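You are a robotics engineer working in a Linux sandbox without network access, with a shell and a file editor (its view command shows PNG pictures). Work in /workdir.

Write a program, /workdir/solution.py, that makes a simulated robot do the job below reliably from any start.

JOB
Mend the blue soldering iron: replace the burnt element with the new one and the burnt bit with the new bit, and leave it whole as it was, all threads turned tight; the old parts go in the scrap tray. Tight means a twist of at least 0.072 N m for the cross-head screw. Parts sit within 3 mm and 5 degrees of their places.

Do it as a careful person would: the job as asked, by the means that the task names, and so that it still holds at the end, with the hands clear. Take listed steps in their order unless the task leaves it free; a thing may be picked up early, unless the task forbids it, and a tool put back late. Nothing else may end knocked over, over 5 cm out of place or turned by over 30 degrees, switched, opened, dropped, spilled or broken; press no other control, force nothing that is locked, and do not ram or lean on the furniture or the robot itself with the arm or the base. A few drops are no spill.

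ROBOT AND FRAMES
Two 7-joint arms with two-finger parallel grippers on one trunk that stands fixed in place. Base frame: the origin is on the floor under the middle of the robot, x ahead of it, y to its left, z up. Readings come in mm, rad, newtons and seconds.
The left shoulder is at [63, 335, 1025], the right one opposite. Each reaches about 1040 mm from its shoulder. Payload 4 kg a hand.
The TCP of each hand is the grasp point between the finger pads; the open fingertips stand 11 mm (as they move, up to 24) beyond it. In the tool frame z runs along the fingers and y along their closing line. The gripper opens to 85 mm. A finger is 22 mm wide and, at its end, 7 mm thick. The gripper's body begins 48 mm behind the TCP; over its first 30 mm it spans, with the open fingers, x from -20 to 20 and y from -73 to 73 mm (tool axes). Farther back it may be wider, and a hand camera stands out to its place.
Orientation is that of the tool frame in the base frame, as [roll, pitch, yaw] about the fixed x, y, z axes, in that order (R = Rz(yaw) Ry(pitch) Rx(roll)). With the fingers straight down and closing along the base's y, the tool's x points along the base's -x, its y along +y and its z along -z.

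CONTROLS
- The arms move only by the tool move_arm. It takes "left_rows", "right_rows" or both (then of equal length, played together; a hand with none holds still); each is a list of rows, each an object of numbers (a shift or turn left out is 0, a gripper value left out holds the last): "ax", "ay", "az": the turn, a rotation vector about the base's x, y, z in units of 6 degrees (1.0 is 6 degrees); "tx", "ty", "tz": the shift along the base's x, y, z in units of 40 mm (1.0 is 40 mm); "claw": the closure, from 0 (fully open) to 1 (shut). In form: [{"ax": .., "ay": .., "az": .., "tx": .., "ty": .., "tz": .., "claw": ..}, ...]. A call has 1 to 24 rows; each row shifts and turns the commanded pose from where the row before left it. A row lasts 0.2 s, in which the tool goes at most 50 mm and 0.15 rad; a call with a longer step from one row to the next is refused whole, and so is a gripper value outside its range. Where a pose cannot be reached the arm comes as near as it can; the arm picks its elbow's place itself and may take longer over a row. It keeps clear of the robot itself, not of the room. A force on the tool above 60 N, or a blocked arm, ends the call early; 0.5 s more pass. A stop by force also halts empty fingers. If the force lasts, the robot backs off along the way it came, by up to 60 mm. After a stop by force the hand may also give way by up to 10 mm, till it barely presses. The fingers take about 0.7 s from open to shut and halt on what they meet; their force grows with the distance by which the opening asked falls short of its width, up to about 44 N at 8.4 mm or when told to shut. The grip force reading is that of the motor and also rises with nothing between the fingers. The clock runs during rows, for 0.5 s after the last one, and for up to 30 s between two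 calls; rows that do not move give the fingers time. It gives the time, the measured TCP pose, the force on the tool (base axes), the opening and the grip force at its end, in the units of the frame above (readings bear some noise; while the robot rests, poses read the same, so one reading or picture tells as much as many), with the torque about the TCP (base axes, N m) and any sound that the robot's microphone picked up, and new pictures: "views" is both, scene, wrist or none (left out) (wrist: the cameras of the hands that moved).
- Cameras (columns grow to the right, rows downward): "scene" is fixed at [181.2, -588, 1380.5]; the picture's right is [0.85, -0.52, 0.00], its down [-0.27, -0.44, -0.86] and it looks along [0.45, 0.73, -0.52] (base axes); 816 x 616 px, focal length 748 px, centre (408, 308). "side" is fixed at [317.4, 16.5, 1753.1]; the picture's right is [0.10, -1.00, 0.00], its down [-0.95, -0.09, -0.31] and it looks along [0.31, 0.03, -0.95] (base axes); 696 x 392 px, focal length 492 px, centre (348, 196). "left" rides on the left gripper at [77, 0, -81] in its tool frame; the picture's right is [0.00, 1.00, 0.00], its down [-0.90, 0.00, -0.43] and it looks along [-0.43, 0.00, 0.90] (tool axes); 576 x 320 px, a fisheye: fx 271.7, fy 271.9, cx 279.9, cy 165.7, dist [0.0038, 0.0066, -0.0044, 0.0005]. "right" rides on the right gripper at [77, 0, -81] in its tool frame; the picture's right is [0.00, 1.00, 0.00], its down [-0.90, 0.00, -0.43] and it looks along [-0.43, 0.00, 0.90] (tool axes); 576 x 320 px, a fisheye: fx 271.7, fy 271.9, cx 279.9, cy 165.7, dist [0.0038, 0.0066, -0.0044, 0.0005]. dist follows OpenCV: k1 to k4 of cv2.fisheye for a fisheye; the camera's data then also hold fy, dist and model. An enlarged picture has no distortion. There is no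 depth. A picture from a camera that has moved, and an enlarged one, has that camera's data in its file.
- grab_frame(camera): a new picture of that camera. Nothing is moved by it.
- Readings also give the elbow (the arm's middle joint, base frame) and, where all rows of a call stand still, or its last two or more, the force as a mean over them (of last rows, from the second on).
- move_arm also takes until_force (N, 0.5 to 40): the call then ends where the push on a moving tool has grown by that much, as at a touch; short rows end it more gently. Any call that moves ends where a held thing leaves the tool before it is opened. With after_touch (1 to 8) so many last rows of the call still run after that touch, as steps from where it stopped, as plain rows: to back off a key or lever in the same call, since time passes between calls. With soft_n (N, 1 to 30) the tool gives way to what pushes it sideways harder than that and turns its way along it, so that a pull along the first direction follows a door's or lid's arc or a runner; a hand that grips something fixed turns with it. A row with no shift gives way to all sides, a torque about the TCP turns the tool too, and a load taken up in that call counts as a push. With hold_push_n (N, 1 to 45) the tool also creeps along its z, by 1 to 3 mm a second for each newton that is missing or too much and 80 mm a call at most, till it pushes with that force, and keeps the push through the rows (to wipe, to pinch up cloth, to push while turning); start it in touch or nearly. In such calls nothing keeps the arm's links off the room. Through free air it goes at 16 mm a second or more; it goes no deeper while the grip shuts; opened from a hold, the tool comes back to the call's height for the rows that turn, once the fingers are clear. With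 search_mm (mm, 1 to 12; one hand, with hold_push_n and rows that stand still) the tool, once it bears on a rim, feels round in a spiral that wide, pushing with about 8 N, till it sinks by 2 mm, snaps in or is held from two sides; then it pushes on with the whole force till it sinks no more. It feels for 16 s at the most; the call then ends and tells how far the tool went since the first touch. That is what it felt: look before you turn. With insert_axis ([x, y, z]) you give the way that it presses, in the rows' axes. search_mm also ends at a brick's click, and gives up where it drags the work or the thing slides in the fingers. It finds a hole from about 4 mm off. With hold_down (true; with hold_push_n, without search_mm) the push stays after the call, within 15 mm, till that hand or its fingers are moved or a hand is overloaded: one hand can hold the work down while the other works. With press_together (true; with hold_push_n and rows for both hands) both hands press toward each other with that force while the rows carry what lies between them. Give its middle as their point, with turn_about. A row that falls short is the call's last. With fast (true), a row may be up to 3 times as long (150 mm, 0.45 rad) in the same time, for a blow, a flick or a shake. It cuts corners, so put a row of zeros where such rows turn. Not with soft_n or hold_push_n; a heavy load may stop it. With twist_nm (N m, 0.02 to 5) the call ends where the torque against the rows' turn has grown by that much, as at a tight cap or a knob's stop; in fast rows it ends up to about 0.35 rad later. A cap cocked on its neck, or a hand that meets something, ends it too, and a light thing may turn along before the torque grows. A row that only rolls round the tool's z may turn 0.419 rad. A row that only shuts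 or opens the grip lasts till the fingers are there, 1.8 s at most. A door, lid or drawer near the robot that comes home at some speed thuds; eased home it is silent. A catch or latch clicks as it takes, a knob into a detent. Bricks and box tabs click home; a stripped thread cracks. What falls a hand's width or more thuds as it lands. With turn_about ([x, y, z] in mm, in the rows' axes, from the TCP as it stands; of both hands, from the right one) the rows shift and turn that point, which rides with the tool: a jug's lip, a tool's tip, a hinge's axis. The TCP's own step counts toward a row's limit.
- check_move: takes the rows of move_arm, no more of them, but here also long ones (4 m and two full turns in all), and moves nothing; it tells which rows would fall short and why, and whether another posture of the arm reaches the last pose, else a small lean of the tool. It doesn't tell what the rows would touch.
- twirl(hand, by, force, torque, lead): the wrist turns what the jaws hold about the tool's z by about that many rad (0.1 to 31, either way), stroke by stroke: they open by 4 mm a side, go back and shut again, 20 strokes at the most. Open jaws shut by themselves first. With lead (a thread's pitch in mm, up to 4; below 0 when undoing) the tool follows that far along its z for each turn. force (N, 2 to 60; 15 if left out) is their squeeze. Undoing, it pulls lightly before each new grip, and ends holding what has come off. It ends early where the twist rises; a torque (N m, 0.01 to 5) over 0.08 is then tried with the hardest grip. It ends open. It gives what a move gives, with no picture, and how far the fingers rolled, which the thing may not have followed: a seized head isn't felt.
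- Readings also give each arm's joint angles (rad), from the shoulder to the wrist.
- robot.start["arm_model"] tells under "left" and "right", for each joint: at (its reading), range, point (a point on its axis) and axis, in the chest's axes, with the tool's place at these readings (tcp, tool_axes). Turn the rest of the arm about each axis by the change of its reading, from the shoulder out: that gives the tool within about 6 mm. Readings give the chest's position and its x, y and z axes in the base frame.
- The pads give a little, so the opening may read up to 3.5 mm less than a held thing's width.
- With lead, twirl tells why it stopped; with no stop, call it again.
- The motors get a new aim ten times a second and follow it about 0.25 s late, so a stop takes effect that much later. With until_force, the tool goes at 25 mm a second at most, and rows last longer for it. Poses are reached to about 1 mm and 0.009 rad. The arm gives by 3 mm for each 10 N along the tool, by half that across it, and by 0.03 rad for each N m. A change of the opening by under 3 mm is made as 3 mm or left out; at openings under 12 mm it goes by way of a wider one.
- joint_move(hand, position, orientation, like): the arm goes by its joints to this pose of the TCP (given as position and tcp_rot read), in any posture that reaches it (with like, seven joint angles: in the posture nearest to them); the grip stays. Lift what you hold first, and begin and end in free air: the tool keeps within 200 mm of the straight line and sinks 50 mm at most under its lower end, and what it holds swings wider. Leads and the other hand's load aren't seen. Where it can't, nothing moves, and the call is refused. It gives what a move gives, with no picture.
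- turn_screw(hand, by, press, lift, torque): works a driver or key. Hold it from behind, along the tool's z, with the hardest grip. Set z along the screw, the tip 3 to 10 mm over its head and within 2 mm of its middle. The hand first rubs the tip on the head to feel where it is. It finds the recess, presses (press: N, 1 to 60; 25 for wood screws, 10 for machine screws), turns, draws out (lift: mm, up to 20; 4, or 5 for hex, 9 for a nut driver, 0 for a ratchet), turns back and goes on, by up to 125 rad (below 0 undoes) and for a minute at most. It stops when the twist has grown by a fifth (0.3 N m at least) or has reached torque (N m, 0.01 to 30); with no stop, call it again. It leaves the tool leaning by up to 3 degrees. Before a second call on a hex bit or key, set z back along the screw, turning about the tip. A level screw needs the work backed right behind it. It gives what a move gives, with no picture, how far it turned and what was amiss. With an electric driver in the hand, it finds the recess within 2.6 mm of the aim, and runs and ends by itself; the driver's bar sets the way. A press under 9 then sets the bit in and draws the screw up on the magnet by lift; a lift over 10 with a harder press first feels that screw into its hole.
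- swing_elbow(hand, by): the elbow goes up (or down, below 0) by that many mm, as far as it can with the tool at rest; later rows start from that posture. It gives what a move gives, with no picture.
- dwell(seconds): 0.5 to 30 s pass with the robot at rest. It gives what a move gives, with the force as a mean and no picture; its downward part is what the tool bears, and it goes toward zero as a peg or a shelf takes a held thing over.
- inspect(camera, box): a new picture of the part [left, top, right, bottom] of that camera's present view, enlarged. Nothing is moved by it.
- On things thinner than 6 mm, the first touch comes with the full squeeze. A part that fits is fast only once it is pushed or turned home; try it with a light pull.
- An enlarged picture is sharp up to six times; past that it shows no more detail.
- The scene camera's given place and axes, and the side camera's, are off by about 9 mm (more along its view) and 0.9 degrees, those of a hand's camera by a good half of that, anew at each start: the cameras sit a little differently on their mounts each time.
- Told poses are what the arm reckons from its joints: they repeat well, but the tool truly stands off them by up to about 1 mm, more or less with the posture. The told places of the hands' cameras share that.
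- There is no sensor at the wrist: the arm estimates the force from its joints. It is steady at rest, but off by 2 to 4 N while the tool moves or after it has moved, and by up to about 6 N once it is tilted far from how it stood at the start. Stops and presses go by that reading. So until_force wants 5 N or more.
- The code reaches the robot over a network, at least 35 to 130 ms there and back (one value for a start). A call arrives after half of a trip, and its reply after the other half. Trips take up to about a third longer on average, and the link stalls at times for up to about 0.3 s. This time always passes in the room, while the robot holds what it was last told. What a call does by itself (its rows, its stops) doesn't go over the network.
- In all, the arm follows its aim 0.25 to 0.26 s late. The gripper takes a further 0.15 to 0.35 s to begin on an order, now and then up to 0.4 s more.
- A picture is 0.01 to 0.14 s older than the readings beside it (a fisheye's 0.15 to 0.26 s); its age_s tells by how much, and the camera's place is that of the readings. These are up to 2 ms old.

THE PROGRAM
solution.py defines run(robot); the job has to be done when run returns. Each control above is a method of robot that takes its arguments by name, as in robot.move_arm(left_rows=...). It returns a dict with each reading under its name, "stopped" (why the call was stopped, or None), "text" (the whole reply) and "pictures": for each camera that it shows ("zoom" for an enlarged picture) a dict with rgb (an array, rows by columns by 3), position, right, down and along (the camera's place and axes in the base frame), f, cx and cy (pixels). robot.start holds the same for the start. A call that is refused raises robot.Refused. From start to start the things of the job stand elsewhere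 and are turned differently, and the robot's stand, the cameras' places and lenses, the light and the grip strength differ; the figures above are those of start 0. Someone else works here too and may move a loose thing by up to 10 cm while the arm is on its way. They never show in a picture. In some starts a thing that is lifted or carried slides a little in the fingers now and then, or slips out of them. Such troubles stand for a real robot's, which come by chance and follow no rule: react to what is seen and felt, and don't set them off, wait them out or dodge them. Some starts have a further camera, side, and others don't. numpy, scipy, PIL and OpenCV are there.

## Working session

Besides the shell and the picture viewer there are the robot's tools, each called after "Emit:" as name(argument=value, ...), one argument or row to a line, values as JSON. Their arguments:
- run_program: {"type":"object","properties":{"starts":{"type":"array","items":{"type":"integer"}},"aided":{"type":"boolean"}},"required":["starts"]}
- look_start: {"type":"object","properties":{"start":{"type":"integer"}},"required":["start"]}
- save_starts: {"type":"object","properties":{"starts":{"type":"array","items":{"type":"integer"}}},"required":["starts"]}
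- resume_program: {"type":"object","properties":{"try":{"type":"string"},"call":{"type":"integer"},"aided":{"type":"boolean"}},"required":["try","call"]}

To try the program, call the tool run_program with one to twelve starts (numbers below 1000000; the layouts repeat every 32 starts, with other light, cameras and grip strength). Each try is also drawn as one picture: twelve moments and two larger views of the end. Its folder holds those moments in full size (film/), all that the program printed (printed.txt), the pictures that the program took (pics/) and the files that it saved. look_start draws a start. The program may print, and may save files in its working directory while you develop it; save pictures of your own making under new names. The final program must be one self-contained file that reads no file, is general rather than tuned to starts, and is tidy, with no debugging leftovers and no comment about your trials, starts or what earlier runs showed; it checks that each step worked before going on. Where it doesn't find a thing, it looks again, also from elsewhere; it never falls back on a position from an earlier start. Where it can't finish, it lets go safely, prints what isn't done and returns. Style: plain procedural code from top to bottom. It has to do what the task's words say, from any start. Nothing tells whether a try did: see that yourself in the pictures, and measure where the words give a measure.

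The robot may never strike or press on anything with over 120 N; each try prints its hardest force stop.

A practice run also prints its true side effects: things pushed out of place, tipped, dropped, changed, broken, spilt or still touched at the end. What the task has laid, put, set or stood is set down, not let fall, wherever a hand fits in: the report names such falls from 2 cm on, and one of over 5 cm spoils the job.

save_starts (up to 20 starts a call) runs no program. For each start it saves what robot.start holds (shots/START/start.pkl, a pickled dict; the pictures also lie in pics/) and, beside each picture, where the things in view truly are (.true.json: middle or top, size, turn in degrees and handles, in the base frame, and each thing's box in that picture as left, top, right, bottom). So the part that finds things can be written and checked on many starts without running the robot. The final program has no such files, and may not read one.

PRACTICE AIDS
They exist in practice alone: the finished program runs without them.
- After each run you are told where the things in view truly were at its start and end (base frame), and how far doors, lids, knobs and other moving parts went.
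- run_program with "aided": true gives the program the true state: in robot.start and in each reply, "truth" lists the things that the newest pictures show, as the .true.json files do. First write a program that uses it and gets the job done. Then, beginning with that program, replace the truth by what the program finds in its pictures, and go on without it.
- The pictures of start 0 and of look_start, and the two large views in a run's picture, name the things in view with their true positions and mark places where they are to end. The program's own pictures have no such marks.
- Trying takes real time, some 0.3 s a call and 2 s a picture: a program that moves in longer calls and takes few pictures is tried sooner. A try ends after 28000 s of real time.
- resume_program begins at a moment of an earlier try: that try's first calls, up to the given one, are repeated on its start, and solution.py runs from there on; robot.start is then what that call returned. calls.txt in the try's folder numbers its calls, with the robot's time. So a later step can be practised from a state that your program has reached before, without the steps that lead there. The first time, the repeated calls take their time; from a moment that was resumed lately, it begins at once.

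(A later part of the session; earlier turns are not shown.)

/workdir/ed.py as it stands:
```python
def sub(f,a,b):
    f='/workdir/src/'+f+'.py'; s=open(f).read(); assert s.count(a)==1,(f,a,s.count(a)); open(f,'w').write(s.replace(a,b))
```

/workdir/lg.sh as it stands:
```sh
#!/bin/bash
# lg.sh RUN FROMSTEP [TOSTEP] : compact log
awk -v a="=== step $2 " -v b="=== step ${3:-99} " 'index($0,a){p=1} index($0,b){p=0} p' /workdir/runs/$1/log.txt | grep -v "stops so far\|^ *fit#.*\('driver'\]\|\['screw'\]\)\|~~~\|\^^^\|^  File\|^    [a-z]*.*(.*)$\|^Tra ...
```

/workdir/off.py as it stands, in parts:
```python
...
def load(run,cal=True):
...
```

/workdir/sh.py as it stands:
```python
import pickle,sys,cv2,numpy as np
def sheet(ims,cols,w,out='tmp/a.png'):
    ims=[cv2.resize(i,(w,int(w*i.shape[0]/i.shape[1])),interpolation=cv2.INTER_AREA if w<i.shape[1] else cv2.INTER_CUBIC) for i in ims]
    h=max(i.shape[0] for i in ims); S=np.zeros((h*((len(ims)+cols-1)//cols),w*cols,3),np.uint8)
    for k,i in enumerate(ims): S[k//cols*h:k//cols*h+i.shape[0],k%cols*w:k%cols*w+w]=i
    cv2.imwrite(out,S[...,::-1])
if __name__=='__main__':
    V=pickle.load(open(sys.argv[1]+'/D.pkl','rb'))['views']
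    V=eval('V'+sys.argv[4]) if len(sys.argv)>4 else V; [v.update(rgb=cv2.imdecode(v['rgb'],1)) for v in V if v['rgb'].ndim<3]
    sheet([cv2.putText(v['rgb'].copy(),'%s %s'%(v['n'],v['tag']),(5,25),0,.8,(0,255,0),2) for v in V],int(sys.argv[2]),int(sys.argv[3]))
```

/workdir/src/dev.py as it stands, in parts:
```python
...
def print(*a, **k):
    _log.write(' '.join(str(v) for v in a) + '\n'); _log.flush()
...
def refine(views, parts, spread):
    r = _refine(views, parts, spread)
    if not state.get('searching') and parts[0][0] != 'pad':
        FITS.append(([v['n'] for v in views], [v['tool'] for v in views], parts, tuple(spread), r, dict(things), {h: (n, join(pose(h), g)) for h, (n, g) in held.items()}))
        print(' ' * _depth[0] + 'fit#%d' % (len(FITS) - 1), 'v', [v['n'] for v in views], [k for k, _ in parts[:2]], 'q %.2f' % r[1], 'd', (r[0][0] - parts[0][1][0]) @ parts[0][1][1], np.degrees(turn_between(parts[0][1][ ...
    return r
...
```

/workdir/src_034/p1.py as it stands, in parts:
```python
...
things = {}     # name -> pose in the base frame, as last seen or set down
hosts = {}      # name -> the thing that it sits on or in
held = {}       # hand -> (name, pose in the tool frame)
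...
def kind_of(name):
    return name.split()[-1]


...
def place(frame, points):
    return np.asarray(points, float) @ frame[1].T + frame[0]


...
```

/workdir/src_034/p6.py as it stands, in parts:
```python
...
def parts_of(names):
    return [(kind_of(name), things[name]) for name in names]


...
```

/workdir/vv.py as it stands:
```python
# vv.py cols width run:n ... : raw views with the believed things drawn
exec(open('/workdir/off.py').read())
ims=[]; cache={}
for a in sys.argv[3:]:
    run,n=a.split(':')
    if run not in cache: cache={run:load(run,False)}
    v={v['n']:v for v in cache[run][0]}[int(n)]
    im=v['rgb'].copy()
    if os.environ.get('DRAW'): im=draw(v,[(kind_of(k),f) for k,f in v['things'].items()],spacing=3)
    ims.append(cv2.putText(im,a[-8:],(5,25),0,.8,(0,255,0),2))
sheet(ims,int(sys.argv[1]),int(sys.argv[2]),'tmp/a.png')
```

```bash
cd /workdir && W=200 ./lg.sh 034_start27 12 | head -150
```

```text
=== step 12 fitting the new bit call 1482 t 2997.9 real 3079
>take (new bit,(<[625. 169.6 945. ] z[-0. 0. 1.]>)) c 1482 t 2997.9
 choose_grip -> (1.91,left,(75,39,(0,0,18)),[-0.71 1.28 -0.73 1.07 -0.52 1.45 2.06]) 
 fit#517 v [1487] ['pivot', 'spares'] q 0.64 d [0.33 4.97 0.99] [-0. -0. 3.09]
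 search#49 spares [1487] [629. 385.] [110 110] None (<[619.9 353.1 739.8] z[ 0. -0. 1.]>,0.49)
 fit#518 v [1487] ['bit'] q 0.05 d [ 0.01 -0.02 -0.01] [0.01 0. 0. ]
 fit#519 v [1489] ['pivot', 'spares'] q 0.54 d [-0. 0.03 -0.23] [-0. 0. -0.11]
 search#50 spares [1489] [633. 382.] [110 110] None (<[607.5 328.4 740.6] z[ 0. -0. 1.]>,0.31)
 fit#520 v [1489] ['bit'] q 0.06 d [-0.02 0.03 0.02] [-0.03 -0.02 -0. ]
 fit#521 v [1491] ['pivot', 'spares'] q 0.60 d [-0.18 0.02 -0.01] [0. 0. 0.04]
 search#51 spares [1491] [633. 382.] [110 110] None (<[608.2 328.7 739.8] z[-0. -0. 1.]>,0.37)
 fit#522 v [1491] ['bit'] q 0.13 d [-0.02 0.05 0.07] [-0.05 -0.01 -0. ]
 >hunt (new bit,[614.31 341.6 745.68]) c 1491 t 3019.8
 JOINT STEP FAILED left [-0.93 1.33 -0.68 0.94 -0.48 1.62 2.1 ] [-0.78 1.07 -0.57 0.8 0.44 0.87 1.15]
 revisit 51 1504 7587
 search#52 bit [1506, 1508] [622. 357.] [63. 63.] 1504 (<[654.2 352.2 742. ] z[-0.43 -0.9 0.03]>,0.38)
 search#53 bit [1515, 1517] [504. -63.] [16. 39.] 1504 (<[491.8 -85.6 743.9] z[0.18 0.98 0.01]>,0.28)
 revisit 54 1524 5012
 search#54 bit [1506, 1508] [637. 325.] [34. 32.] 1524 (<[652.2 347.9 742. ] z[-0.43 -0.9 0.02]>,0.37)
 search#55 bit [1506, 1508] [589. 355.] [25. 47.] 1524 (<[606. 376.5 743.6] z[-0.43 -0.9 0.01]>,0.48)
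 search#56 bit [1506, 1508] [669. 380.] [15. 20.] 1524 (<[644.3 331. 741.9] z[0.42 0.91 0.03]>,0.37)
 search#57 bit [1527, 1529] [508. 371.] [33. 22.] 1524 (<[532. 388.6 737.6] z[-0.79 -0.58 0.21]>,0.12)
 revisit 38 1533 7155
 search#58 bit [1536, 1538] [627. 370.] [63. 76.] 1533 (<[647.6 339.9 745.9] z[ 0.42 0.91 -0.01]>,0.41)
 search#59 bit [1506, 1508] [645. 409.] [19. 18.] 1533 (<[608.2 379. 750.8] z[ 0.37 0.92 -0.14]>,0.32)
 search#60 bit [1540, 1542] [488. 389.] [59. 41.] 1533 (<[521.7 406.1 751. ] z[-0.1 -0.98 -0.16]>,0.18)
 revisit 79 1548 2528
 search#61 bit [1554, 1558] [636. 379.] [74. 90.] 1548 (<[629.3 318.8 738.9] z[0.46 0.86 0.19]>,0.38)
 revisit 73 1569 2775
 search#62 bit [1576, 1581] [637. 349.] [39. 78.] 1569 (<[662.5 383.6 743.1] z[-0.42 -0.91 0.01]>,0.40)
 search#63 bit [1583, 1587] [581. 271.] [29. 44.] 1569 (<[551. 330.2 744.2] z[ 0.66 -0.75 0.01]>,0.09)
 search#64 bit [1589, 1591] [730. 86.] [31. 72.] 1569 (<[711.2 164.7 738.8] z[ 0.13 -0.97 0.2 ]>,0.42)
 search#65 bit [1598, 1600] [514. -11.] [17. 32.] 1569 (<[499.5 -44.7 748.9] z[ 0.23 0.97 -0.06]>,0.35)
 revisit 10 1605 2289
 search#66 bit [1506, 1508] [623. 362.] [56. 64.] 1605 (<[647.3 337.3 742. ] z[0.41 0.91 0.03]>,0.40)
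 search#67 bit [1540, 1542] [502. 390.] [43. 43.] 1605 (<[518.2 361.2 737.7] z[0.08 0.97 0.22]>,0.20)
 revisit 12 1608 2838
 search#68 bit [1536, 1538] [622. 368.] [56. 72.] 1608 (<[648.2 341.1 745.9] z[ 0.42 0.91 -0.01]>,0.41)
 search#69 bit [1612, 1614] [503. 400.] [44. 56.] 1608 (<[504.2 355.5 740.3] z[-0. 0. 1.]>,0.25)
 revisit 35 1623 6046
 search#70 bit [1506, 1508] [645. 348.] [43. 55.] 1623 (<[654.5 352.9 742. ] z[-0.43 -0.9 0.02]>,0.38)
 search#71 bit [1536, 1538] [605. 380.] [44. 64.] 1623 (<[604.3 373. 745.6] z[-0.43 -0.9 -0.01]>,0.40)
 search#72 bit [1540, 1542] [498. 391.] [48. 45.] 1623 (<[522.7 411.5 750.2] z[-0.1 -0.98 -0.15]>,0.20)
 revisit 45 1627 2753
 search#73 bit [1506, 1508] [641. 361.] [45. 66.] 1627 (<[648.6 340.2 742. ] z[0.41 0.91 0.03]>,0.39)
 search#74 bit [1536, 1538] [600. 383.] [36. 68.] 1627 (<[657.4 361. 746.1] z[-0.42 -0.91 -0.01]>,0.35)
 search#75 bit [1536, 1538] [646. 420.] [18. 18.] 1627 (<[610.2 381.7 762.6] z[0.41 0.91 0.05]>,0.35)
 search#76 bit [1631, 1633] [ 505. -104.] [12. 16.] 1627 (None,0)
 revisit 47 1638 5837
 search#77 bit [1506, 1508] [641. 352.] [44. 58.] 1638 (<[646.4 335.4 742. ] z[0.41 0.91 0.03]>,0.37)
 search#78 bit [1506, 1508] [596. 366.] [35. 50.] 1638 (<[603.3 370.7 743.3] z[-0.43 -0.9 0.01]>,0.42)
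 search#79 bit [1540, 1542] [501. 378.] [43. 37.] 1638 (<[507.5 409.5 751. ] z[ 0.16 -0.97 -0.17]>,0.18)
 revisit 3 1642 2751
 search#80 bit [1506, 1508] [627. 362.] [61. 67.] 1642 (<[648.3 339.5 742. ] z[0.41 0.91 0.03]>,0.40)
 search#81 bit [1506, 1508] [645. 414.] [18. 16.] 1642 (<[652.2 349.1 765.5] z[0.02 1. 0.01]>,0.11)
 search#82 bit [1644, 1649] [491. 396.] [55. 50.] 1642 (<[521.6 398.9 738. ] z[-0.09 -0.97 0.2 ]>,0.23)
 revisit 5 1653 2443
 search#83 bit [1536, 1538] [625. 370.] [59. 74.] 1653 (<[648.3 341.3 745.9] z[ 0.42 0.91 -0.01]>,0.40)
 search#84 bit [1536, 1538] [651. 416.] [18. 17.] 1653 (<[653.3 350.4 759.4] z[0.28 0.94 0.21]>,0.31)
 search#85 bit [1540, 1542] [503. 386.] [42. 42.] 1653 (<[521.8 406. 749.9] z[-0.11 -0.98 -0.14]>,0.19)
 revisit 7 1656 2988
 search#86 bit [1506, 1508] [622. 363.] [55. 69.] 1656 (<[628.7 298.1 741.8] z[0.41 0.91 0.03]>,0.38)
 search#87 bit [1540, 1542] [503. 390.] [41. 51.] 1656 (<[511.2 342.2 738.8] z[0.26 0.95 0.19]>,0.20)
 search#88 bit [1659, 1661] [ 494. -158.] [16. 31.] 1656 (<[ 486.4 -188. 744.4] z[ 0.2 0.98 -0.01]>,0.20)
 search#89 bit [1663, 1665] [ 737. -286.] [12. 17.] 1656 (<[ 754.8 -245.5 752. ] z[-0.39 -0.9 -0.17]>,0.25)
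 revisit 67 1668 3685
 search#90 bit [1589, 1591] [744. 51.] [18. 32.] 1668 (<[719.8 82.5 766.1] z[ 0.42 -0.91 -0. ]>,0.16)
 search#91 bit [1671, 1673] [ 501. -117.] [18. 81.] 1668 (<[489.5 -91.2 743.8] z[0.24 0.96 0.14]>,0.34)
 search#92 bit [1680, 1682] [ 634. -284.] [41. 30.] 1668 (<[ 604.9 -260.4 757.4] z[ 0.83 -0.53 -0.18]>,0.38)
 search#93 bit [1684, 1686] [ 723. -295.] [34. 43.] 1668 (<[ 701.6 -320. 755.6] z[ 0.53 0.83 -0.15]>,0.40)
 revisit 69 1691 2053
 search#94 bit [1671, 1673] [ 494. -165.] [18. 37.] 1691 (<[ 490.5 -187.6 743.5] z[0.12 0.99 0.01]>,0.26)
 revisit 23 1694 1066
 search#95 bit [1671, 1673] [ 497. -140.] [19. 54.] 1694 (<[ 496.9 -102.6 752.8] z[-0.15 -0.97 -0.17]>,0.36)
 revisit 21 1697 1543
 search#96 bit [1589, 1591] [746. 53.] [16. 28.] 1697 (<[744.5 85.8 738.8] z[-0.07 -0.98 0.19]>,0.32)
 search#97 bit [1699, 1701] [ 494. -123.] [23. 80.] 1697 (<[503.3 -94.7 744. ] z[-0.16 -0.99 0. ]>,0.33)
 revisit 19 1705 1602
 search#98 bit [1589, 1591] [741. 52.] [16. 27.] 1705 (<[733. 72.4 767.4] z[ 0.29 -0.96 -0.01]>,0.35)
 search#99 bit [1671, 1673] [ 494. -150.] [20. 52.] 1705 (<[ 494.3 -105.5 747.5] z[-0.09 -1. -0.03]>,0.31)
 revisit 65 1708 2461
 search#100 bit [1710, 1712] [ 603. -185.] [31. 38.] 1708 (<[ 608.2 -167.2 747.2] z[-0.53 -0.85 -0.03]>,0.36)
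 revisit 28 1715 1750
 search#101 bit [1717, 1719] [504. -38.] [20. 54.] 1715 (<[493.8 -68.6 740.2] z[ 0. -0. 1.]>,0.33)
 search#102 bit [1699, 1701] [ 494. -144.] [23. 57.] 1715 (<[ 479.2 -189.3 749.9] z[ 0.21 0.97 -0.14]>,0.43)
 search#103 bit [1684, 1686] [ 718. -301.] [23. 26.] 1715 (<[ 700.6 -321.6 755.2] z[ 0.53 0.83 -0.15]>,0.40)
 revisit 26 1723 1727
 search#104 bit [1589, 1591] [744. 48.] [17. 23.] 1723 (<[740.8 86.3 744.9] z[ 0.05 -1. 0.01]>,0.37)
 search#105 bit [1725, 1727] [ 495. -114.] [23. 90.] 1723 (<[ 479. -186.3 744.3] z[ 0.23 0.97 -0. ]>,0.46)
 revisit 62 1730 1639
 search#106 bit [1699, 1701] [ 487. -173.] [23. 36.] 1730 (<[ 499.4 -137.1 743.9] z[-0.24 -0.97 0. ]>,0.30)
 search#107 bit [1732, 1734] [ 457. -194.] [18. 16.] 1730 (<[ 505.9 -180.9 751.4] z[-0.95 -0.26 -0.14]>,0.14)
HUNTED new bit <[606. 376.5 743.6] z[-0.43 -0.9 0.01]> [([616.0, 340.0, 777.0], 7, -130.0)]
 confirm (left,new bit,0) -> False 
>take (new bit,(<[625. 169.6 945. ] z[-0. 0. 1.]>)) c 1735 t 3641.1
 choose_grip -> (210.49,left,(90,39,(0,0,21.50)),None) 
 >lay_in_the_open (new bit) c 1735 t 3641.1
 route left 7 cost 2.7 [539.43 374.11 785.23] [-1.12 1.24 -0.67 2.33 0.69 -0.72 0.79]
 fit#523 v [1741] ['pivot', 'bit'] q 0.41 d [-0.07 0.1 -0.02] [0.13 0.08 0. ]
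 search#108 bit [1741] [584. 331.] [7 7] None (<[635.6 306. 749.5] z[-0.91 0.39 -0.14]>,0.54)
 confirm (left,new bit) -> True 
 choose_grip -> (178.22,left,(90,39,(0,0,21.50)),None) 
 >lay_in_the_open (new bit) c 1741 t 3653.7
 route left 2 cost 16.5 [595.86 349.43 808.73] [-0.96 1.04 -0.83 1.83 -0.25 0.33 1.67]
 fit#524 v [1748] ['pivot', 'bit'] q 0.47 d [ 0.04 -0.21 0.16] [ 0.39 0.06 -0. ]
 search#109 bit [1748] [590. 326.] [7 7] None (<[550. 357.2 739.8] z[ 0.69 -0.7 0.17]>,0.61)
 confirm (left,new bit) -> True 
 choose_grip -> (82.61,left,(90,39,(0,0,21.50)),None) 
 >lay_in_the_open (new bit) c 1748 t 3665.7
 fit#525 v [1753] ['pivot', 'bit'] q 0.08 d [-0.75 1.26 0.13] [0.55 0.32 0.01]
 search#110 bit [1753] [585. 322.] [7 7] None (<[634.1 350.4 772.2] z[-0.88 -0.46 -0.14]>,0.33)
 confirm (left,new bit) -> True 
 >hunt (new bit,[584.71 322.31 748.49]) c 1760 t 3686.1
 revisit 54 1766 2635
 revisit 51 1796 1938
 revisit 79 1818 170
 revisit 38 1823 4388
 revisit 10 1834 1227
 revisit 73 1841 1899
HUNTED new bit <[719.9 139.6 737.7] z[ 0.14 -0.97 0.2 ]> [([611.0, 347.0, 777.0], 0, -132.0)]
 grip_and_lift -> False w 84.8 F [ 1.3 -0.9 0.4]
 choose_grip -> (225.66,left,(90,39,(0,0,21.50)),None) 
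 >lay_in_the_open (new bit) c 1854 t 3923.8
 route left 0 cost 124.6 [716.24 108.4 814.33] [ 0.19 1.21 -0.55 0.62 -2.62 -1.4 -0.64]
"solution.py", line 1639, in carry
 best = begin_route(hand, routes, hold[1] + 10, [name], limit=48) # the fingers may brush what is next to it
<run_path>.NoWay: the left hand finds no way to get there
Trouble in fitting the new bit: the left hand finds no way to get there
>take (new bit,(<[625. 169.6 945. ] z[-0. 0. 1.]>)) c 1855 t 3926.2
 choose_grip -> (225.66,left,(90,39,(0,0,21.50)),None) 
 >lay_in_the_open (new bit) c 1855 t 3926.2
 route left 0 cost 124.6 [716.24 108.4 814.33] [ 0.19 1.21 -0.55 0.62 -2.62 -1.4 -0.64]
"solution.py", line 1639, in carry
 best = begin_route(hand, routes, hold[1] + 10, [name], limit=48) # the fingers may brush what is next to it
<run_path>.NoWay: the left hand finds no way to get there
Trouble in fitting the new bit: the left hand finds no way to get there
>take (new bit,(<[625. 169.6 945. ] z[-0. 0. 1.]>)) c 1856 t 3928.3
 choose_grip -> (225.66,left,(90,39,(0,0,21.50)),None) 
 >lay_in_the_open (new bit) c 1856 t 3928.3
 route left 0 cost 124.6 [716.24 108.4 814.33] [ 0.19 1.21 -0.55 0.62 -2.62 -1.4 -0.64]
"solution.py", line 1639, in carry
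 best = begin_route(hand, routes, hold[1] + 10, [name], limit=48) # the fingers may brush what is next to it
<run_path>.NoWay: the left hand finds no way to get there
Trouble in fitting the new bit: the left hand finds no way to get there
>take (new bit,(<[625. 169.6 945. ] z[-0. 0. 1.]>)) c 1857 t 3930.5
 choose_grip -> (225.66,left,(90,39,(0,0,21.50)),None) 
 >lay_in_the_open (new bit) c 1857 t 3930.5
 route left 0 cost 124.6 [716.24 108.4 814.33] [ 0.19 1.21 -0.55 0.62 -2.62 -1.4 -0.64]
"solution.py", line 1639, in carry
 best = begin_route(hand, routes, hold[1] + 10, [name], limit=48) # the fingers may brush what is next to it
```

```bash
cd /workdir && python vv.py 3 500 034_start27:1487 034_start27:1489 034_start27:1491 034_start27:1506 034_start27:1508 034_start27:1536 && cat t_when.py && python t_when.py 034_start27 "new bit" | head -40; python t_when.py 034_start27 "spares block" | head -40
```

```text
# t_when.py RUN NAME : when the true place of a thing changed
import pickle,sys,numpy as np
D=pickle.load(open(f'/workdir/runs/{sys.argv[1]}/D.pkl','rb')); last=None
for v in D['views']:
    t=v['true'].get(sys.argv[2])
    s=t and [(x['centre'],x.get('tilt'),x.get('yaw')) for x in t]
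    if s!=last: print(v['n'],v['tag'],s)
    last=s
3 survey [([608.0, 345.0, 777.0], 0, -118.0)]
618 7 [([617.0, 341.0, 777.0], 7, -130.0)]
638 7 [([616.0, 340.0, 777.0], 7, -130.0)]
1766 12 [([611.0, 347.0, 777.0], 0, -132.0)]
3 survey [([629.0, 385.0, 751.0], 0, -118.0)]
618 7 [([633.0, 382.0, 751.0], 0, -115.0)]
1766 12 [([632.0, 386.0, 751.0], 0, -118.0)]
```

View /workdir/tmp/a.png

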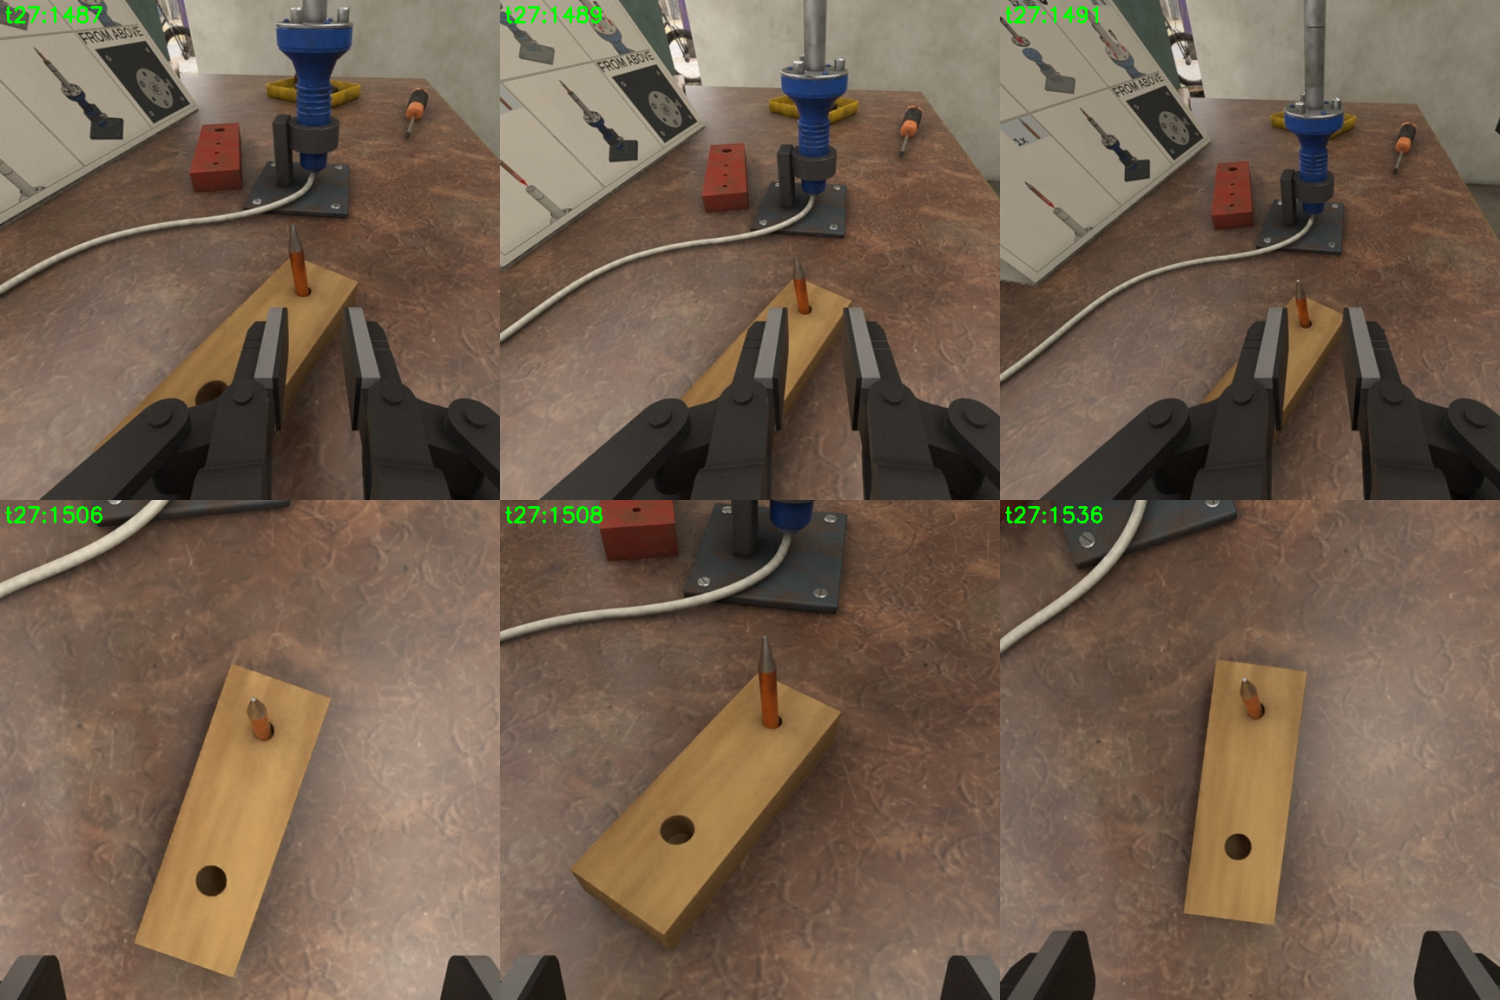

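```bash
cd /workdir && cat off.py | head -60; grep -h -A12 "FORCED DROP.*driver" runs/0*/log.txt | grep "FORCED\|HUNTED" | cut -c1-170; echo; grep "HUNTED driver" runs/0*/log.txt | cut -c1-200 | head -40; echo; grep -c "left the tool" runs/0*/log.txt | grep -v ":0"
```

```text
import pickle,os,sys
for p in ('p1','p2','p3','p4','p5','p6'):
    if os.path.exists(f'/workdir/src/{p}.py'): exec(compile(open(f'/workdir/src/{p}.py').read(),p,'exec'))
from sh import sheet
np.set_printoptions(precision=2,suppress=True,linewidth=200)
def load(run,cal=True):
    D=pickle.load(open(f'/workdir/runs/{run}/D.pkl','rb')); V=D['views']; [v.update(rgb=cv2.imdecode(v['rgb'],1)) for v in V if v['rgb'].ndim<3]; state.clear(); state["vain hunts"]=0; state.update(D["state"]); things.clear(); state['now']=D['now']
    stations[:]=[v for v in V if v['n'] in D.get('stations',())]
    if cal and state['mounts']['left'][0][0]==77:
        f=f'/workdir/runs/{run}/cal.pkl'
        if not os.path.exists(f):
            z=[calibrate(h,[v for v in V if v['hand']==h and v['tag']=='survey'],[v for v in V if v['hand']==h and v['tag'] in('open','shut')]) for h in HANDS]
            pickle.dump((state['mounts'],z),open(f,'wb'))
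        state['mounts'],z=pickle.load(open(f,'rb')); state['bench']=np.mean(z)
    return V,D
def draw(v,parts,im=None,spacing=1.5,occl=True):
    im=v['rgb'].copy() if im is None else im
    for kind,f in parts:
        P,U,N=[a[0] for a in outline(v,kind,f[0][None],f[1][None],spacing)]
        hid=~N.any(1)
        if occl:
            if kind!='pad': hid|=behind_fingers(v,P)
            for k,g in parts: hid|=behind_part(v,P,k,g)
        for u in U[~hid]:
            if abs(u).max()<5000: cv2.circle(im,tuple(np.round(u*16).astype(int)),10,(0,255,0),-1,cv2.LINE_AA,4)
    return im
def old(run):
    out=[]
    for e in pickle.load(open(f'/workdir/runs/{run}/D.pkl','rb'))['log']:
        p=e['pic']
        if 'along' not in p or e['hand'] not in HANDS: continue
        A=Rotation.from_matrix(np.array([p[k] for k in('right','down','along')]).T).as_matrix()
        out.append(dict(hand=e['hand'],tool=join((np.array(p['position']),A),invert(MOUNT)),opening=e['w'][e['hand']],f=p['f'],centre=np.array([p['cx'],p['cy']])-.5,rgb=p['rgb'],tag=e['tag'],truth=e['truth']))
    return out
import json,glob
def pics(run,hand,opening):
    out=[]
    for f in sorted(glob.glob(f'/workdir/runs/{run}/pics/*zoom.json')):
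        p=json.load(open(f))
        A=Rotation.from_matrix(np.array([p[k] for k in('right','down','along')]).T).as_matrix()
        out.append(dict(hand=hand,tool=join((np.array(p['position']),A),invert(MOUNT)),opening=opening,f=p['f'],centre=np.array([p['cx'],p['cy']])-.5,rgb=cv2.imread(f[:-4]+'png')[...,::-1].copy(),tag=f[-13:-10]))
    return out
def load010(st):
    D=pickle.load(open(f'/workdir/runs/010_start{st}/D.pkl','rb')); V=[]; T={}
    for (tag,h),s,pics_,truth,*_ in D:
        if tag=='frame': continue
        p=list(pics_.values())[0]; A=Rotation.from_matrix(np.array([p[k] for k in('right','down','along')]).T).as_matrix()
        V.append(dict(hand=h,tool=join((np.array(p['position']),A),invert(MOUNT)),opening=s[h][2],f=p['f'],centre=np.array([p['cx'],p['cy']])-.5,rgb=p['rgb'],tag=tag))
        for t in truth or []: T[t['name']]=[t]
    state.clear(); things.clear(); state.update(bench=745.,mounts={h:MOUNT for h in HANDS})
    f=f'/workdir/runs/010_start{st}/cal.pkl'
    if not os.path.exists(f):
        z=[calibrate(h,[v for v in V if v['hand']==h and v['tag']=='survey'],[v for v in V if v['hand']==h and v['tag'] in('open','shut')]) for h in HANDS]
        pickle.dump((state['mounts'],z),open(f,'wb'))
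    state['mounts'],z=pickle.load(open(f,'rb')); state['bench']=np.mean(z)
    return [v for v in V if v['tag']=='survey'],T
def surveys():
    for st in (1,5,8,17,20,27): yield (f'010/{st}',*load010(st))
    for r in sorted(glob.glob('/workdir/runs/02*/D.pkl')):
        V,D=load(r.split('/')[-2]); V=[v for v in V if v['tag']=='survey']
FORCED DROP (4, 'route') driver [450.16  29.94 959.61]
HUNTED driver <[436.4   1.1 756.6] z[ 0.07 -1.   -0.06]> [([438.0, -100.0, 752.0], 101, -90.0)]
FORCED DROP (2, 'way') driver [449.96  30.31 960.66]
FORCED DROP (2, 'way') driver [450.1   30.07 959.22]
FORCED DROP (2, 'way') driver [ 427.39 -148.32  844.2 ]
HUNTED driver <[ 434.5 -196.2  757.5] z[ 0.98  0.17 -0.06]> [([534.0, -179.0, 748.0], 173, 9.0)]
FORCED DROP (2, 'way') driver [449.27  29.73 959.79]
FORCED DROP (2, 'way') driver [ 375.88 -118.72  834.88]
HUNTED driver <[ 375.5 -178.5  757.8] z[ 0.99 -0.09 -0.06]> [([477.0, -186.0, 748.0], 157, -4.0)]
FORCED DROP (2, 'way') driver [498.62  30.41 959.98]
HUNTED driver <[704.1 -97.5 756.4] z[-0.86 -0.51 -0.02]> [([615.0, -148.0, 750.0], 137, -151.0)]
FORCED DROP (2, 'way') driver [450.78  30.79 960.05]
HUNTED driver <[476.3  30.4 756.1] z[-0.08 -1.   -0.04]> [([469.0, -74.0, 755.0], 0, -93.0)]
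FORCED DROP (2, 'way') driver [ 372.66 -121.03  831.86]
HUNTED driver <[ 380.5 -288.4  759.2] z[ 0.93  0.37 -0.08]> [([475.0, -251.0, 748.0], 157, 21.0)]
FORCED DROP (2, 'way') driver [500.16  29.7  959.42]
HUNTED driver <[689.1 -80.9 759.6] z[-0.78 -0.62 -0.07]> [([610.0, -145.0, 748.0], 173, -142.0)]
FORCED DROP (2, 'way') driver [ 468.42 -133.46  840.3 ]
FORCED DROP (11, 'way') driver [ 403.54 -115.02  831.53]
HUNTED driver <[470.2  30.1 758.1] z[ 0.73 -0.68 -0.04]> [([549.0, -38.0, 756.0], 43, -40.0)]

runs/029_start0/log.txt:HUNTED driver <[ 521.4 -231.1  759. ] z[ 0.52  0.85 -0.08]> [([577.0, -143.0, 755.0], 0, 60.0)]
runs/029_start17/log.txt:HUNTED driver <[436.4   1.1 756.6] z[ 0.07 -1.   -0.06]> [([438.0, -100.0, 752.0], 101, -90.0)]
runs/030_start30/log.txt:HUNTED driver <[449.4   7.1 756.4] z[-0.03 -1.   -0.04]> [([446.0, -97.0, 755.0], 22, -92.0)]
runs/031_start21/log.txt:HUNTED driver <[558.5  19.7 757.3] z[-0.33 -0.94 -0.04]> [([525.0, -79.0, 748.0], 170, -109.0)]
runs/031_start4/log.txt:HUNTED driver <[ 434.5 -196.2  757.5] z[ 0.98  0.17 -0.06]> [([534.0, -179.0, 748.0], 173, 9.0)]
runs/032_start13/log.txt:HUNTED driver <[ 481.1 -149.7  761.4] z[ 0.63  0.77 -0.09]> [([544.0, -68.0, 756.0], 43, 53.0)]
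runs/032_start18/log.txt:HUNTED driver <[481.8  35.9 757.7] z[-0.12 -0.99 -0.05]> [([469.0, -66.0, 755.0], 0, -97.0)]
runs/032_start26/log.txt:HUNTED driver <[ 375.5 -178.5  757.8] z[ 0.99 -0.09 -0.06]> [([477.0, -186.0, 748.0], 157, -4.0)]
runs/032_start7/log.txt:HUNTED driver <[704.1 -97.5 756.4] z[-0.86 -0.51 -0.02]> [([615.0, -148.0, 750.0], 137, -151.0)]
runs/033_start13/log.txt:HUNTED driver <[537.8 298.3 754.3] z[-0.56 -0.83 -0.02]> [([477.0, 216.0, 755.0], 65, -127.0)]
runs/033_start13/log.txt:HUNTED driver <[409.9  51.4 758.2] z[ 0.14 -0.99 -0.05]> [([428.0, -50.0, 751.0], 115, -79.0)]
runs/033_start18/log.txt:HUNTED driver <[476.3  30.4 756.1] z[-0.08 -1.   -0.04]> [([469.0, -74.0, 755.0], 0, -93.0)]
runs/033_start26/log.txt:HUNTED driver <[ 380.5 -288.4  759.2] z[ 0.93  0.37 -0.08]> [([475.0, -251.0, 748.0], 157, 21.0)]
runs/033_start7/log.txt:HUNTED driver <[689.1 -80.9 759.6] z[-0.78 -0.62 -0.07]> [([610.0, -145.0, 748.0], 173, -142.0)]
runs/034_start16/log.txt:HUNTED driver None [([287.0, 6.0, 546.0], 94, -151.0)]
runs/034_start16/log.txt:HUNTED driver None [([287.0, 6.0, 546.0], 94, -151.0)]
runs/034_start16/log.txt:HUNTED driver <[ 489.  -177.3  762.1] z[ 0.94 -0.32 -0.09]> [([287.0, 6.0, 546.0], 94, -151.0)]
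runs/034_start16/log.txt:HUNTED driver <[ 498.3 -201.8  758.2] z[ 0.1   0.99 -0.04]> [([287.0, 6.0, 546.0], 94, -151.0)]
runs/034_start16/log.txt:HUNTED driver <[ 498.3 -201.8  758.2] z[ 0.1   0.99 -0.04]> [([287.0, 6.0, 546.0], 94, -151.0)]
runs/034_start16/log.txt:HUNTED driver <[ 487.5 -178.4  759.7] z[ 0.95 -0.29 -0.06]> [([287.0, 6.0, 546.0], 94, -151.0)]
runs/034_start16/log.txt:HUNTED driver <[ 608.8 -111.   757.9] z[-0.27 -0.96 -0.03]> [([287.0, 6.0, 546.0], 94, -151.0)]
runs/034_start16/log.txt:HUNTED driver <[ 608.8 -111.   757.9] z[-0.27 -0.96 -0.03]> [([287.0, 6.0, 546.0], 94, -151.0)]
runs/034_start27/log.txt:HUNTED driver <[470.2  30.1 758.1] z[ 0.73 -0.68 -0.04]> [([549.0, -38.0, 756.0], 43, -40.0)]
runs/034_start3/log.txt:HUNTED driver <[559.1  27.5 755.5] z[-0.04 -1.   -0.02]> [([554.0, -76.0, 755.0], 22, -93.0)]

runs/018_start0/log.txt:1
runs/025_start3/log.txt:1
runs/027_start0/log.txt:1
runs/027_start5/log.txt:1
runs/028_start2/log.txt:1
runs/029_start0/log.txt:1
runs/029_start27/log.txt:1
runs/031_start28/log.txt:3
runs/031_start4/log.txt:1
runs/032_start13/log.txt:4
runs/032_start18/log.txt:1
runs/032_start26/log.txt:1
runs/032_start7/log.txt:2
runs/033_start13/log.txt:2
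runs/033_start26/log.txt:1
runs/034_start3/log.txt:2
```

```bash
cd /workdir && cat offall.py | head -30; cat > t_lean.py <<'E'
exec(open('/workdir/off.py').read())
V,D=load('034_start27',False); F=pickle.load(open('runs/034_start27/F.pkl','rb'))
byn={v['n']:v for v in V}
for k in (518,520,522):
    ns,tools,parts,spread,r,th,hd=F[k]
    things.clear(); things.update(th); held.clear()
    v=byn[ns[0]]
    for sp in ((0.7,0.7,1.5,0.7,0.7,0),(1,1,1.5,4,4,0),(1,1,1,3,3,0)):
        f,q=refine([v],parts,sp); print(k,sp,'%.2f'%q,f[0],f[1][:,2],place(f,(0,0,31)))
E
python t_lean.py
```

```text
exec(open('/workdir/off.py').read())
for p in ('p7','p8','p9'): exec(compile(open(f'/workdir/src/{p}.py').read(),p,'exec'))
def cp(run,k):
    V,D=load(run,False); s,a,b,c=pickle.load(open(f'/workdir/runs/{run}/cp{k}.pkl','rb')); things.update(a); hosts.clear(); hosts.update(b); held.clear(); held.update(c); return V,D
518 (0.7, 0.7, 1.5, 0.7, 0.7, 0) 0.06 [614.23 341.43 745.91] [0. 0. 1.] [614.23 341.43 776.91]
518 (1, 1, 1.5, 4, 4, 0) 0.79 [614.39 341.45 745.85] [0.06 0.01 1.  ] [616.27 341.8  776.79]
518 (1, 1, 1, 3, 3, 0) 0.78 [614.51 341.49 745.85] [0.06 0.01 1.  ] [616.26 341.93 776.8 ]
520 (0.7, 0.7, 1.5, 0.7, 0.7, 0) 0.05 [614.22 341.46 745.71] [0. 0. 1.] [614.24 341.46 776.71]
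520 (1, 1, 1.5, 4, 4, 0) 0.71 [614.43 341.5  745.61] [0.05 0.01 1.  ] [616.12 341.87 776.56]
520 (1, 1, 1, 3, 3, 0) 0.71 [614.54 341.54 745.62] [0.05 0.01 1.  ] [616.11 341.96 776.58]
522 (0.7, 0.7, 1.5, 0.7, 0.7, 0) 0.13 [614.3  341.59 745.72] [-0. -0.  1.] [614.3  341.58 776.72]
522 (1, 1, 1.5, 4, 4, 0) 0.73 [614.53 341.63 745.63] [0.06 0.01 1.  ] [616.28 341.95 776.58]
522 (1, 1, 1, 3, 3, 0) 0.73 [614.64 341.67 745.63] [0.05 0.01 1.  ] [616.24 342.05 776.59]
```

```bash
cd /workdir && python - <<'E'
from ed import sub
sub('p6','''    frame, quality = refine([view], parts_of([name]), (0.7, 0.7, 1.5, 0.7, 0.7, 2 if kind_of(name) == "element" else 0))
    seen =''','''    frame, quality = refine([view], parts_of([name]), (0.7, 0.7, 1.5, 0.7, 0.7, 2 if kind_of(name) == "element" else 0))
    if quality < 0.5 and hosts[name] == "spares":       # that hole is wide enough for the bit to lean
        frame, quality = refine([view], parts_of([name]), (1, 1, 1, 3, 3, 0))
    seen =''')
E
cat src/p[1-9].py > tmp/final.py; awk 'length>120{n++} length>130{m++} END{print n, m, NR}' tmp/final.py; grep -n '.\{121,\}' src/p[1-9].py | cut -c1-260; python -m pyflakes tmp/final.py 2>&1 | head -3
python - <<'E'
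import ast,collections
t=ast.parse(open('/workdir/tmp/final.py').read())
defs=[n.name for n in t.body if isinstance(n,(ast.FunctionDef,ast.ClassDef))]
for n in t.body:
    if isinstance(n,ast.Assign):
        defs+=[x.id for tt in n.targets for x in ast.walk(tt) if isinstance(x,ast.Name)]
    if isinstance(n,(ast.Import,ast.ImportFrom)): defs+=[a.asname or a.name for a in n.names]
use=collections.Counter(n.id for n in ast.walk(t) if isinstance(n,ast.Name) and isinstance(n.ctx,ast.Load))
print('unused',[d for d in defs if not use[d]])
for f in ast.walk(t):
    if isinstance(f,ast.FunctionDef):
        st={n.id for n in ast.walk(f) if isinstance(n,ast.Name) and isinstance(n.ctx,ast.Store)}|{a.arg for a in f.args.args}
        ld={n.id for n in ast.walk(f) if isinstance(n,ast.Name) and isinstance(n.ctx,ast.Load)}
        if st-ld-{'_'}: print(f.name,st-ld-{'_'})
E
```

```text
48 14 1741
src/p1.py:232:        balls += [(x, s * half * share, tip - 2, 0) for x in (-11, 11) for share in (0.2, 0.5, 0.75)]      # between the fingers
src/p1.py:296:    seeds = [here] + [[here[0] / 2, 0.6, 0, 1.5, roll, pitch, spin] for roll, pitch in ((0, 1), (0, -0.6), (1.5, 1), (-1.5, 1))
src/p1.py:325:        knots = np.linspace(*ends, count) + scatter * dice.normal(size=(count, 7)) * np.r_[0.3, [1] * (count - 2), 0.3][:, None]
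src/p2.py:16:COLOURS = {"yellow": (0.21, 1.04, 0.5), "red": (0.7, 0.24, 0.33), "wood": (0.25, 0.45, 0.2), "orange": (0.42, 0.35, 0.2),
src/p2.py:18:# profile: the round wall as (z, radius); rims: circles as (x, y, z, radius); details: rims for a close fit; edges: lines;
src/p2.py:22:    "screw": {"profile": [(0, 2.5), (9.5, 2.5), (9.5, 4.5), (19, 4.5)], "rims": [(0, 0, 19, 3.7), (0, 0, 9.5, 4.5), (0, 0, 0, 2.2)],
src/p2.py:26:            "spot": (0, 0, 50), "size": 45, "grain": 2.5, "rests": [(0, 50, None), (90, 4, None), (79, 8, None), (98, 3, None)]},
src/p2.py:30:                "spot": (0, 0, 50), "size": 55, "grain": 4.5, "rests": [(0, 50, None), (103.5, 20, None), (24, 48, None), (85, 34, None)]},
src/p2.py:31:    "driver": {"profile": [(1, 7), (4, 12.5), (7, 15.3), (11, 16.3), (50, 16.3), (62, 15.3), (79, 12.4), (85, 12), (94.5, 13.1),
src/p2.py:32:                           (97.5, 12.7), (100.5, 11.5), (103.1, 8), (104, 3), (188.5, 3), (188.5, 2.55), (200.5, 2.55), (204, 0.9)],
src/p2.py:37:    "tray": {"edges": rectangle(160, 120, 25, 10), "spot": (0, 0, 4), "size": 100, "grain": 6, "rests": [(0, 4, "yellow")]},
src/p2.py:44:    "pad": {"edges": [((0, y, -15), (0, y, 15)) for y in (-2.5, 2.5)] + [((0, -2, z), (0, 2, z)) for z in (-17, 17)] * 2},
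src/p2.py:52:    "element": [((0, 0, 9), (0, 0, 90), 11, 9)] + [((0, 0, 11), 21 * heading(b) + 11 * UP, 9, 1) for b in range(0, 360, 45)],
src/p3.py:12:    return {"hand": hand, "tool": pose(hand), "posture": reading(hand, "joint angles"), "opening": width(hand), "box": box,
src/p4.py:48:    for low, high in (((-11.6, half + 1, tip - 39), (11.6, half + 9, tip - 1)), ((-11.6, half + 8, tip - 39), (11.6, half + 17, tip - 7)),
src/p4.py:90:        view[blur] = np.dstack([(gx * gx - gy * gy).sum(2), 2 * (gx * gy).sum(2)]) / ((gx * gx + gy * gy).sum(2, keepdims=True) + 0.5)
src/p4.py:104:    others = [(kind, frame) for kind, frame in others if all(kind != k or np.linalg.norm(frame[0] - f[0]) > 25 for k, f in parts)]
src/p4.py:128:            shares.append(1 / (np.linalg.norm(pixels[:, None] - pixels, axis=2) < 0.8 * zoom).sum(1))      # lines that overlap count once
src/p4.py:135:            step = np.linalg.solve(rates.T @ (rates * trust[:, None]) + np.diag(spread ** -2), rates.T @ (trust * offsets) - move / spread ** 2)
src/p4.py:163:            edges = edge_map(view, 0.6 * slack * view["f"] / np.linalg.norm(positions[seen[::50]] - camera(view)[0], axis=1).mean())
src/p4.py:165:                _, pixels, normals = outline(view, kind, positions[some] + axes[some] @ offset, axes[some] @ turned, spacing)
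src/p4.py:191:        rgb = sample(blurred(view, blur * view["f"] / np.linalg.norm(points - camera(view)[0], axis=1).mean()), project(view, points))
src/p4.py:207:    levels = np.array([on_level(view, pixels[2::4, 2::4], state["bench"] + rise) for rise in np.linspace(2, 16, 24) ** 2])
src/p4.py:213:    return (new & (known == 0) & (earlier > 5).all(2) & (earlier < np.array(new.shape[::-1]) - 6).all(2)).astype(np.uint8)
src/p4.py:287:    """Find parts, the first of which rests on the bench within reach (x, y) of middle; gives its pose and the fit's quality.
src/p4.py:289:    Other known things of the same shape are passed over. With a clue, the part has to lie where that shows something new.
src/p4.py:297:        grid[(np.abs(place(invert(things[name]), grid)[..., :2] - offset) < half).all(2), 2] += top * (kind != "element" or top < 10)
src/p4.py:323:            score[np.linalg.norm(positions - guess[0], axis=1) + 30 * np.linalg.norm(axes - guess[1], axis=(1, 2)) < 5 * grain] = -1e9
src/p4.py:325:            spread = (2, grain / 1.5, 5, notch / 2, 4, 0) if tilt else (grain / 1.5, grain / 1.5, 2, 0, 0, 15 if "profile" in shape else 3)
src/p6.py:49:        begin_route(hand, [[(np.array([x, y * SIDE[hand], z], float), tool_axes(side * SIDE[hand] + askew, tilt))]], width(hand))
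src/p6.py:71:        parts = [(kind_of(name), upright((0, 0, 0)))] + [(kind_of(guest), seat) for guest, seat in guests.get(name, {}).items()]
src/p6.py:86:    """Take views of the bench and of the iron's stand from closer by; a dropped part is found by what changes in them."""
src/p6.py:92:            stations.extend(look_over(hand, things["iron"][0][:2] + 35 * heading(side * SIDE[hand])[:2], 200, 250, [55], side * SIDE[hand]))
src/p6.py:160:        routes = [[backed((target, tool_axes(toward + aside, tilt)), height + rise)] for aside, rise in zip(asides, rises)]
src/p6.py:200:    """Look closely at all that is new on the bench, last at the scrap, and where the thing was; gives what search gives."""
src/p6.py:205:        views = next((views for other, size, views in passed if (np.abs(middle - other) + reach < size + 12).all()), None)
src/p6.py:208:            views = look_over(HANDS[bool(middle[1] < 0)], middle, 170 if kind in SMALL else 270, reach.max() + shape["size"], tilts, toward)
src/p7.py:64:        spins = range(0, 360, 60 if kind == "element" else 6) if stands(goal) else [bearing(UP @ goal[1]) - bearing(-grasp[1][2])]
src/p7.py:78:    """The cost, hand and grip that do best for taking the thing and setting it at one of the goals, and the posture there."""
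src/p7.py:144:    """A grip with the pads' lowest corner: the tool's pose and the spot in its frame; side counts from a lying part's axis."""
src/p7.py:165:    costs += np.mean([rate_routes(each, [[grip] for grip in grips], OPENING[kind] + 20)[0].clip(0, 12) for each in HANDS], 0)
src/p7.py:200:        if cost > 15 and hosts.get(name) != "iron" or loose and (misses % 4 == 3 or kind == "screw" and not lies(things[name])):
src/p7.py:253:            done = not move_to(hand, shifted(tool, (DEEPEST[kind] + 14) * UP), until_force=10) and lower_into(hand, goal, depth)
src/p8.py:117:    """Bring the driver's tip over a screw and measure both from several sides; gives where the right hand sees the iron."""
src/p8.py:121:    seen, quality = refine([look("right", things["iron"][0] + 10 * UP, 48)], parts_of(group("iron")), (2, 2, 2, 0, 0, 0.3))
src/p8.py:144:    if not stopped and abs(driver_tip()[0]) > 1.2:       # set the driver straight in the fingers, with the screw as the pivot
src/p8.py:165:            guard = {"twist_nm": 0.5} if undone[name] + STROKE_RISE > FREE else {}      # a free screw can jam on the tip
src/p9.py:134:    state.update(robot=robot, now=robot.start, arms=robot.start["arm_model"], bench=745.0, mounts=dict.fromkeys(HANDS, MOUNT))
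python3.13: No module named pyflakes
unused []
```

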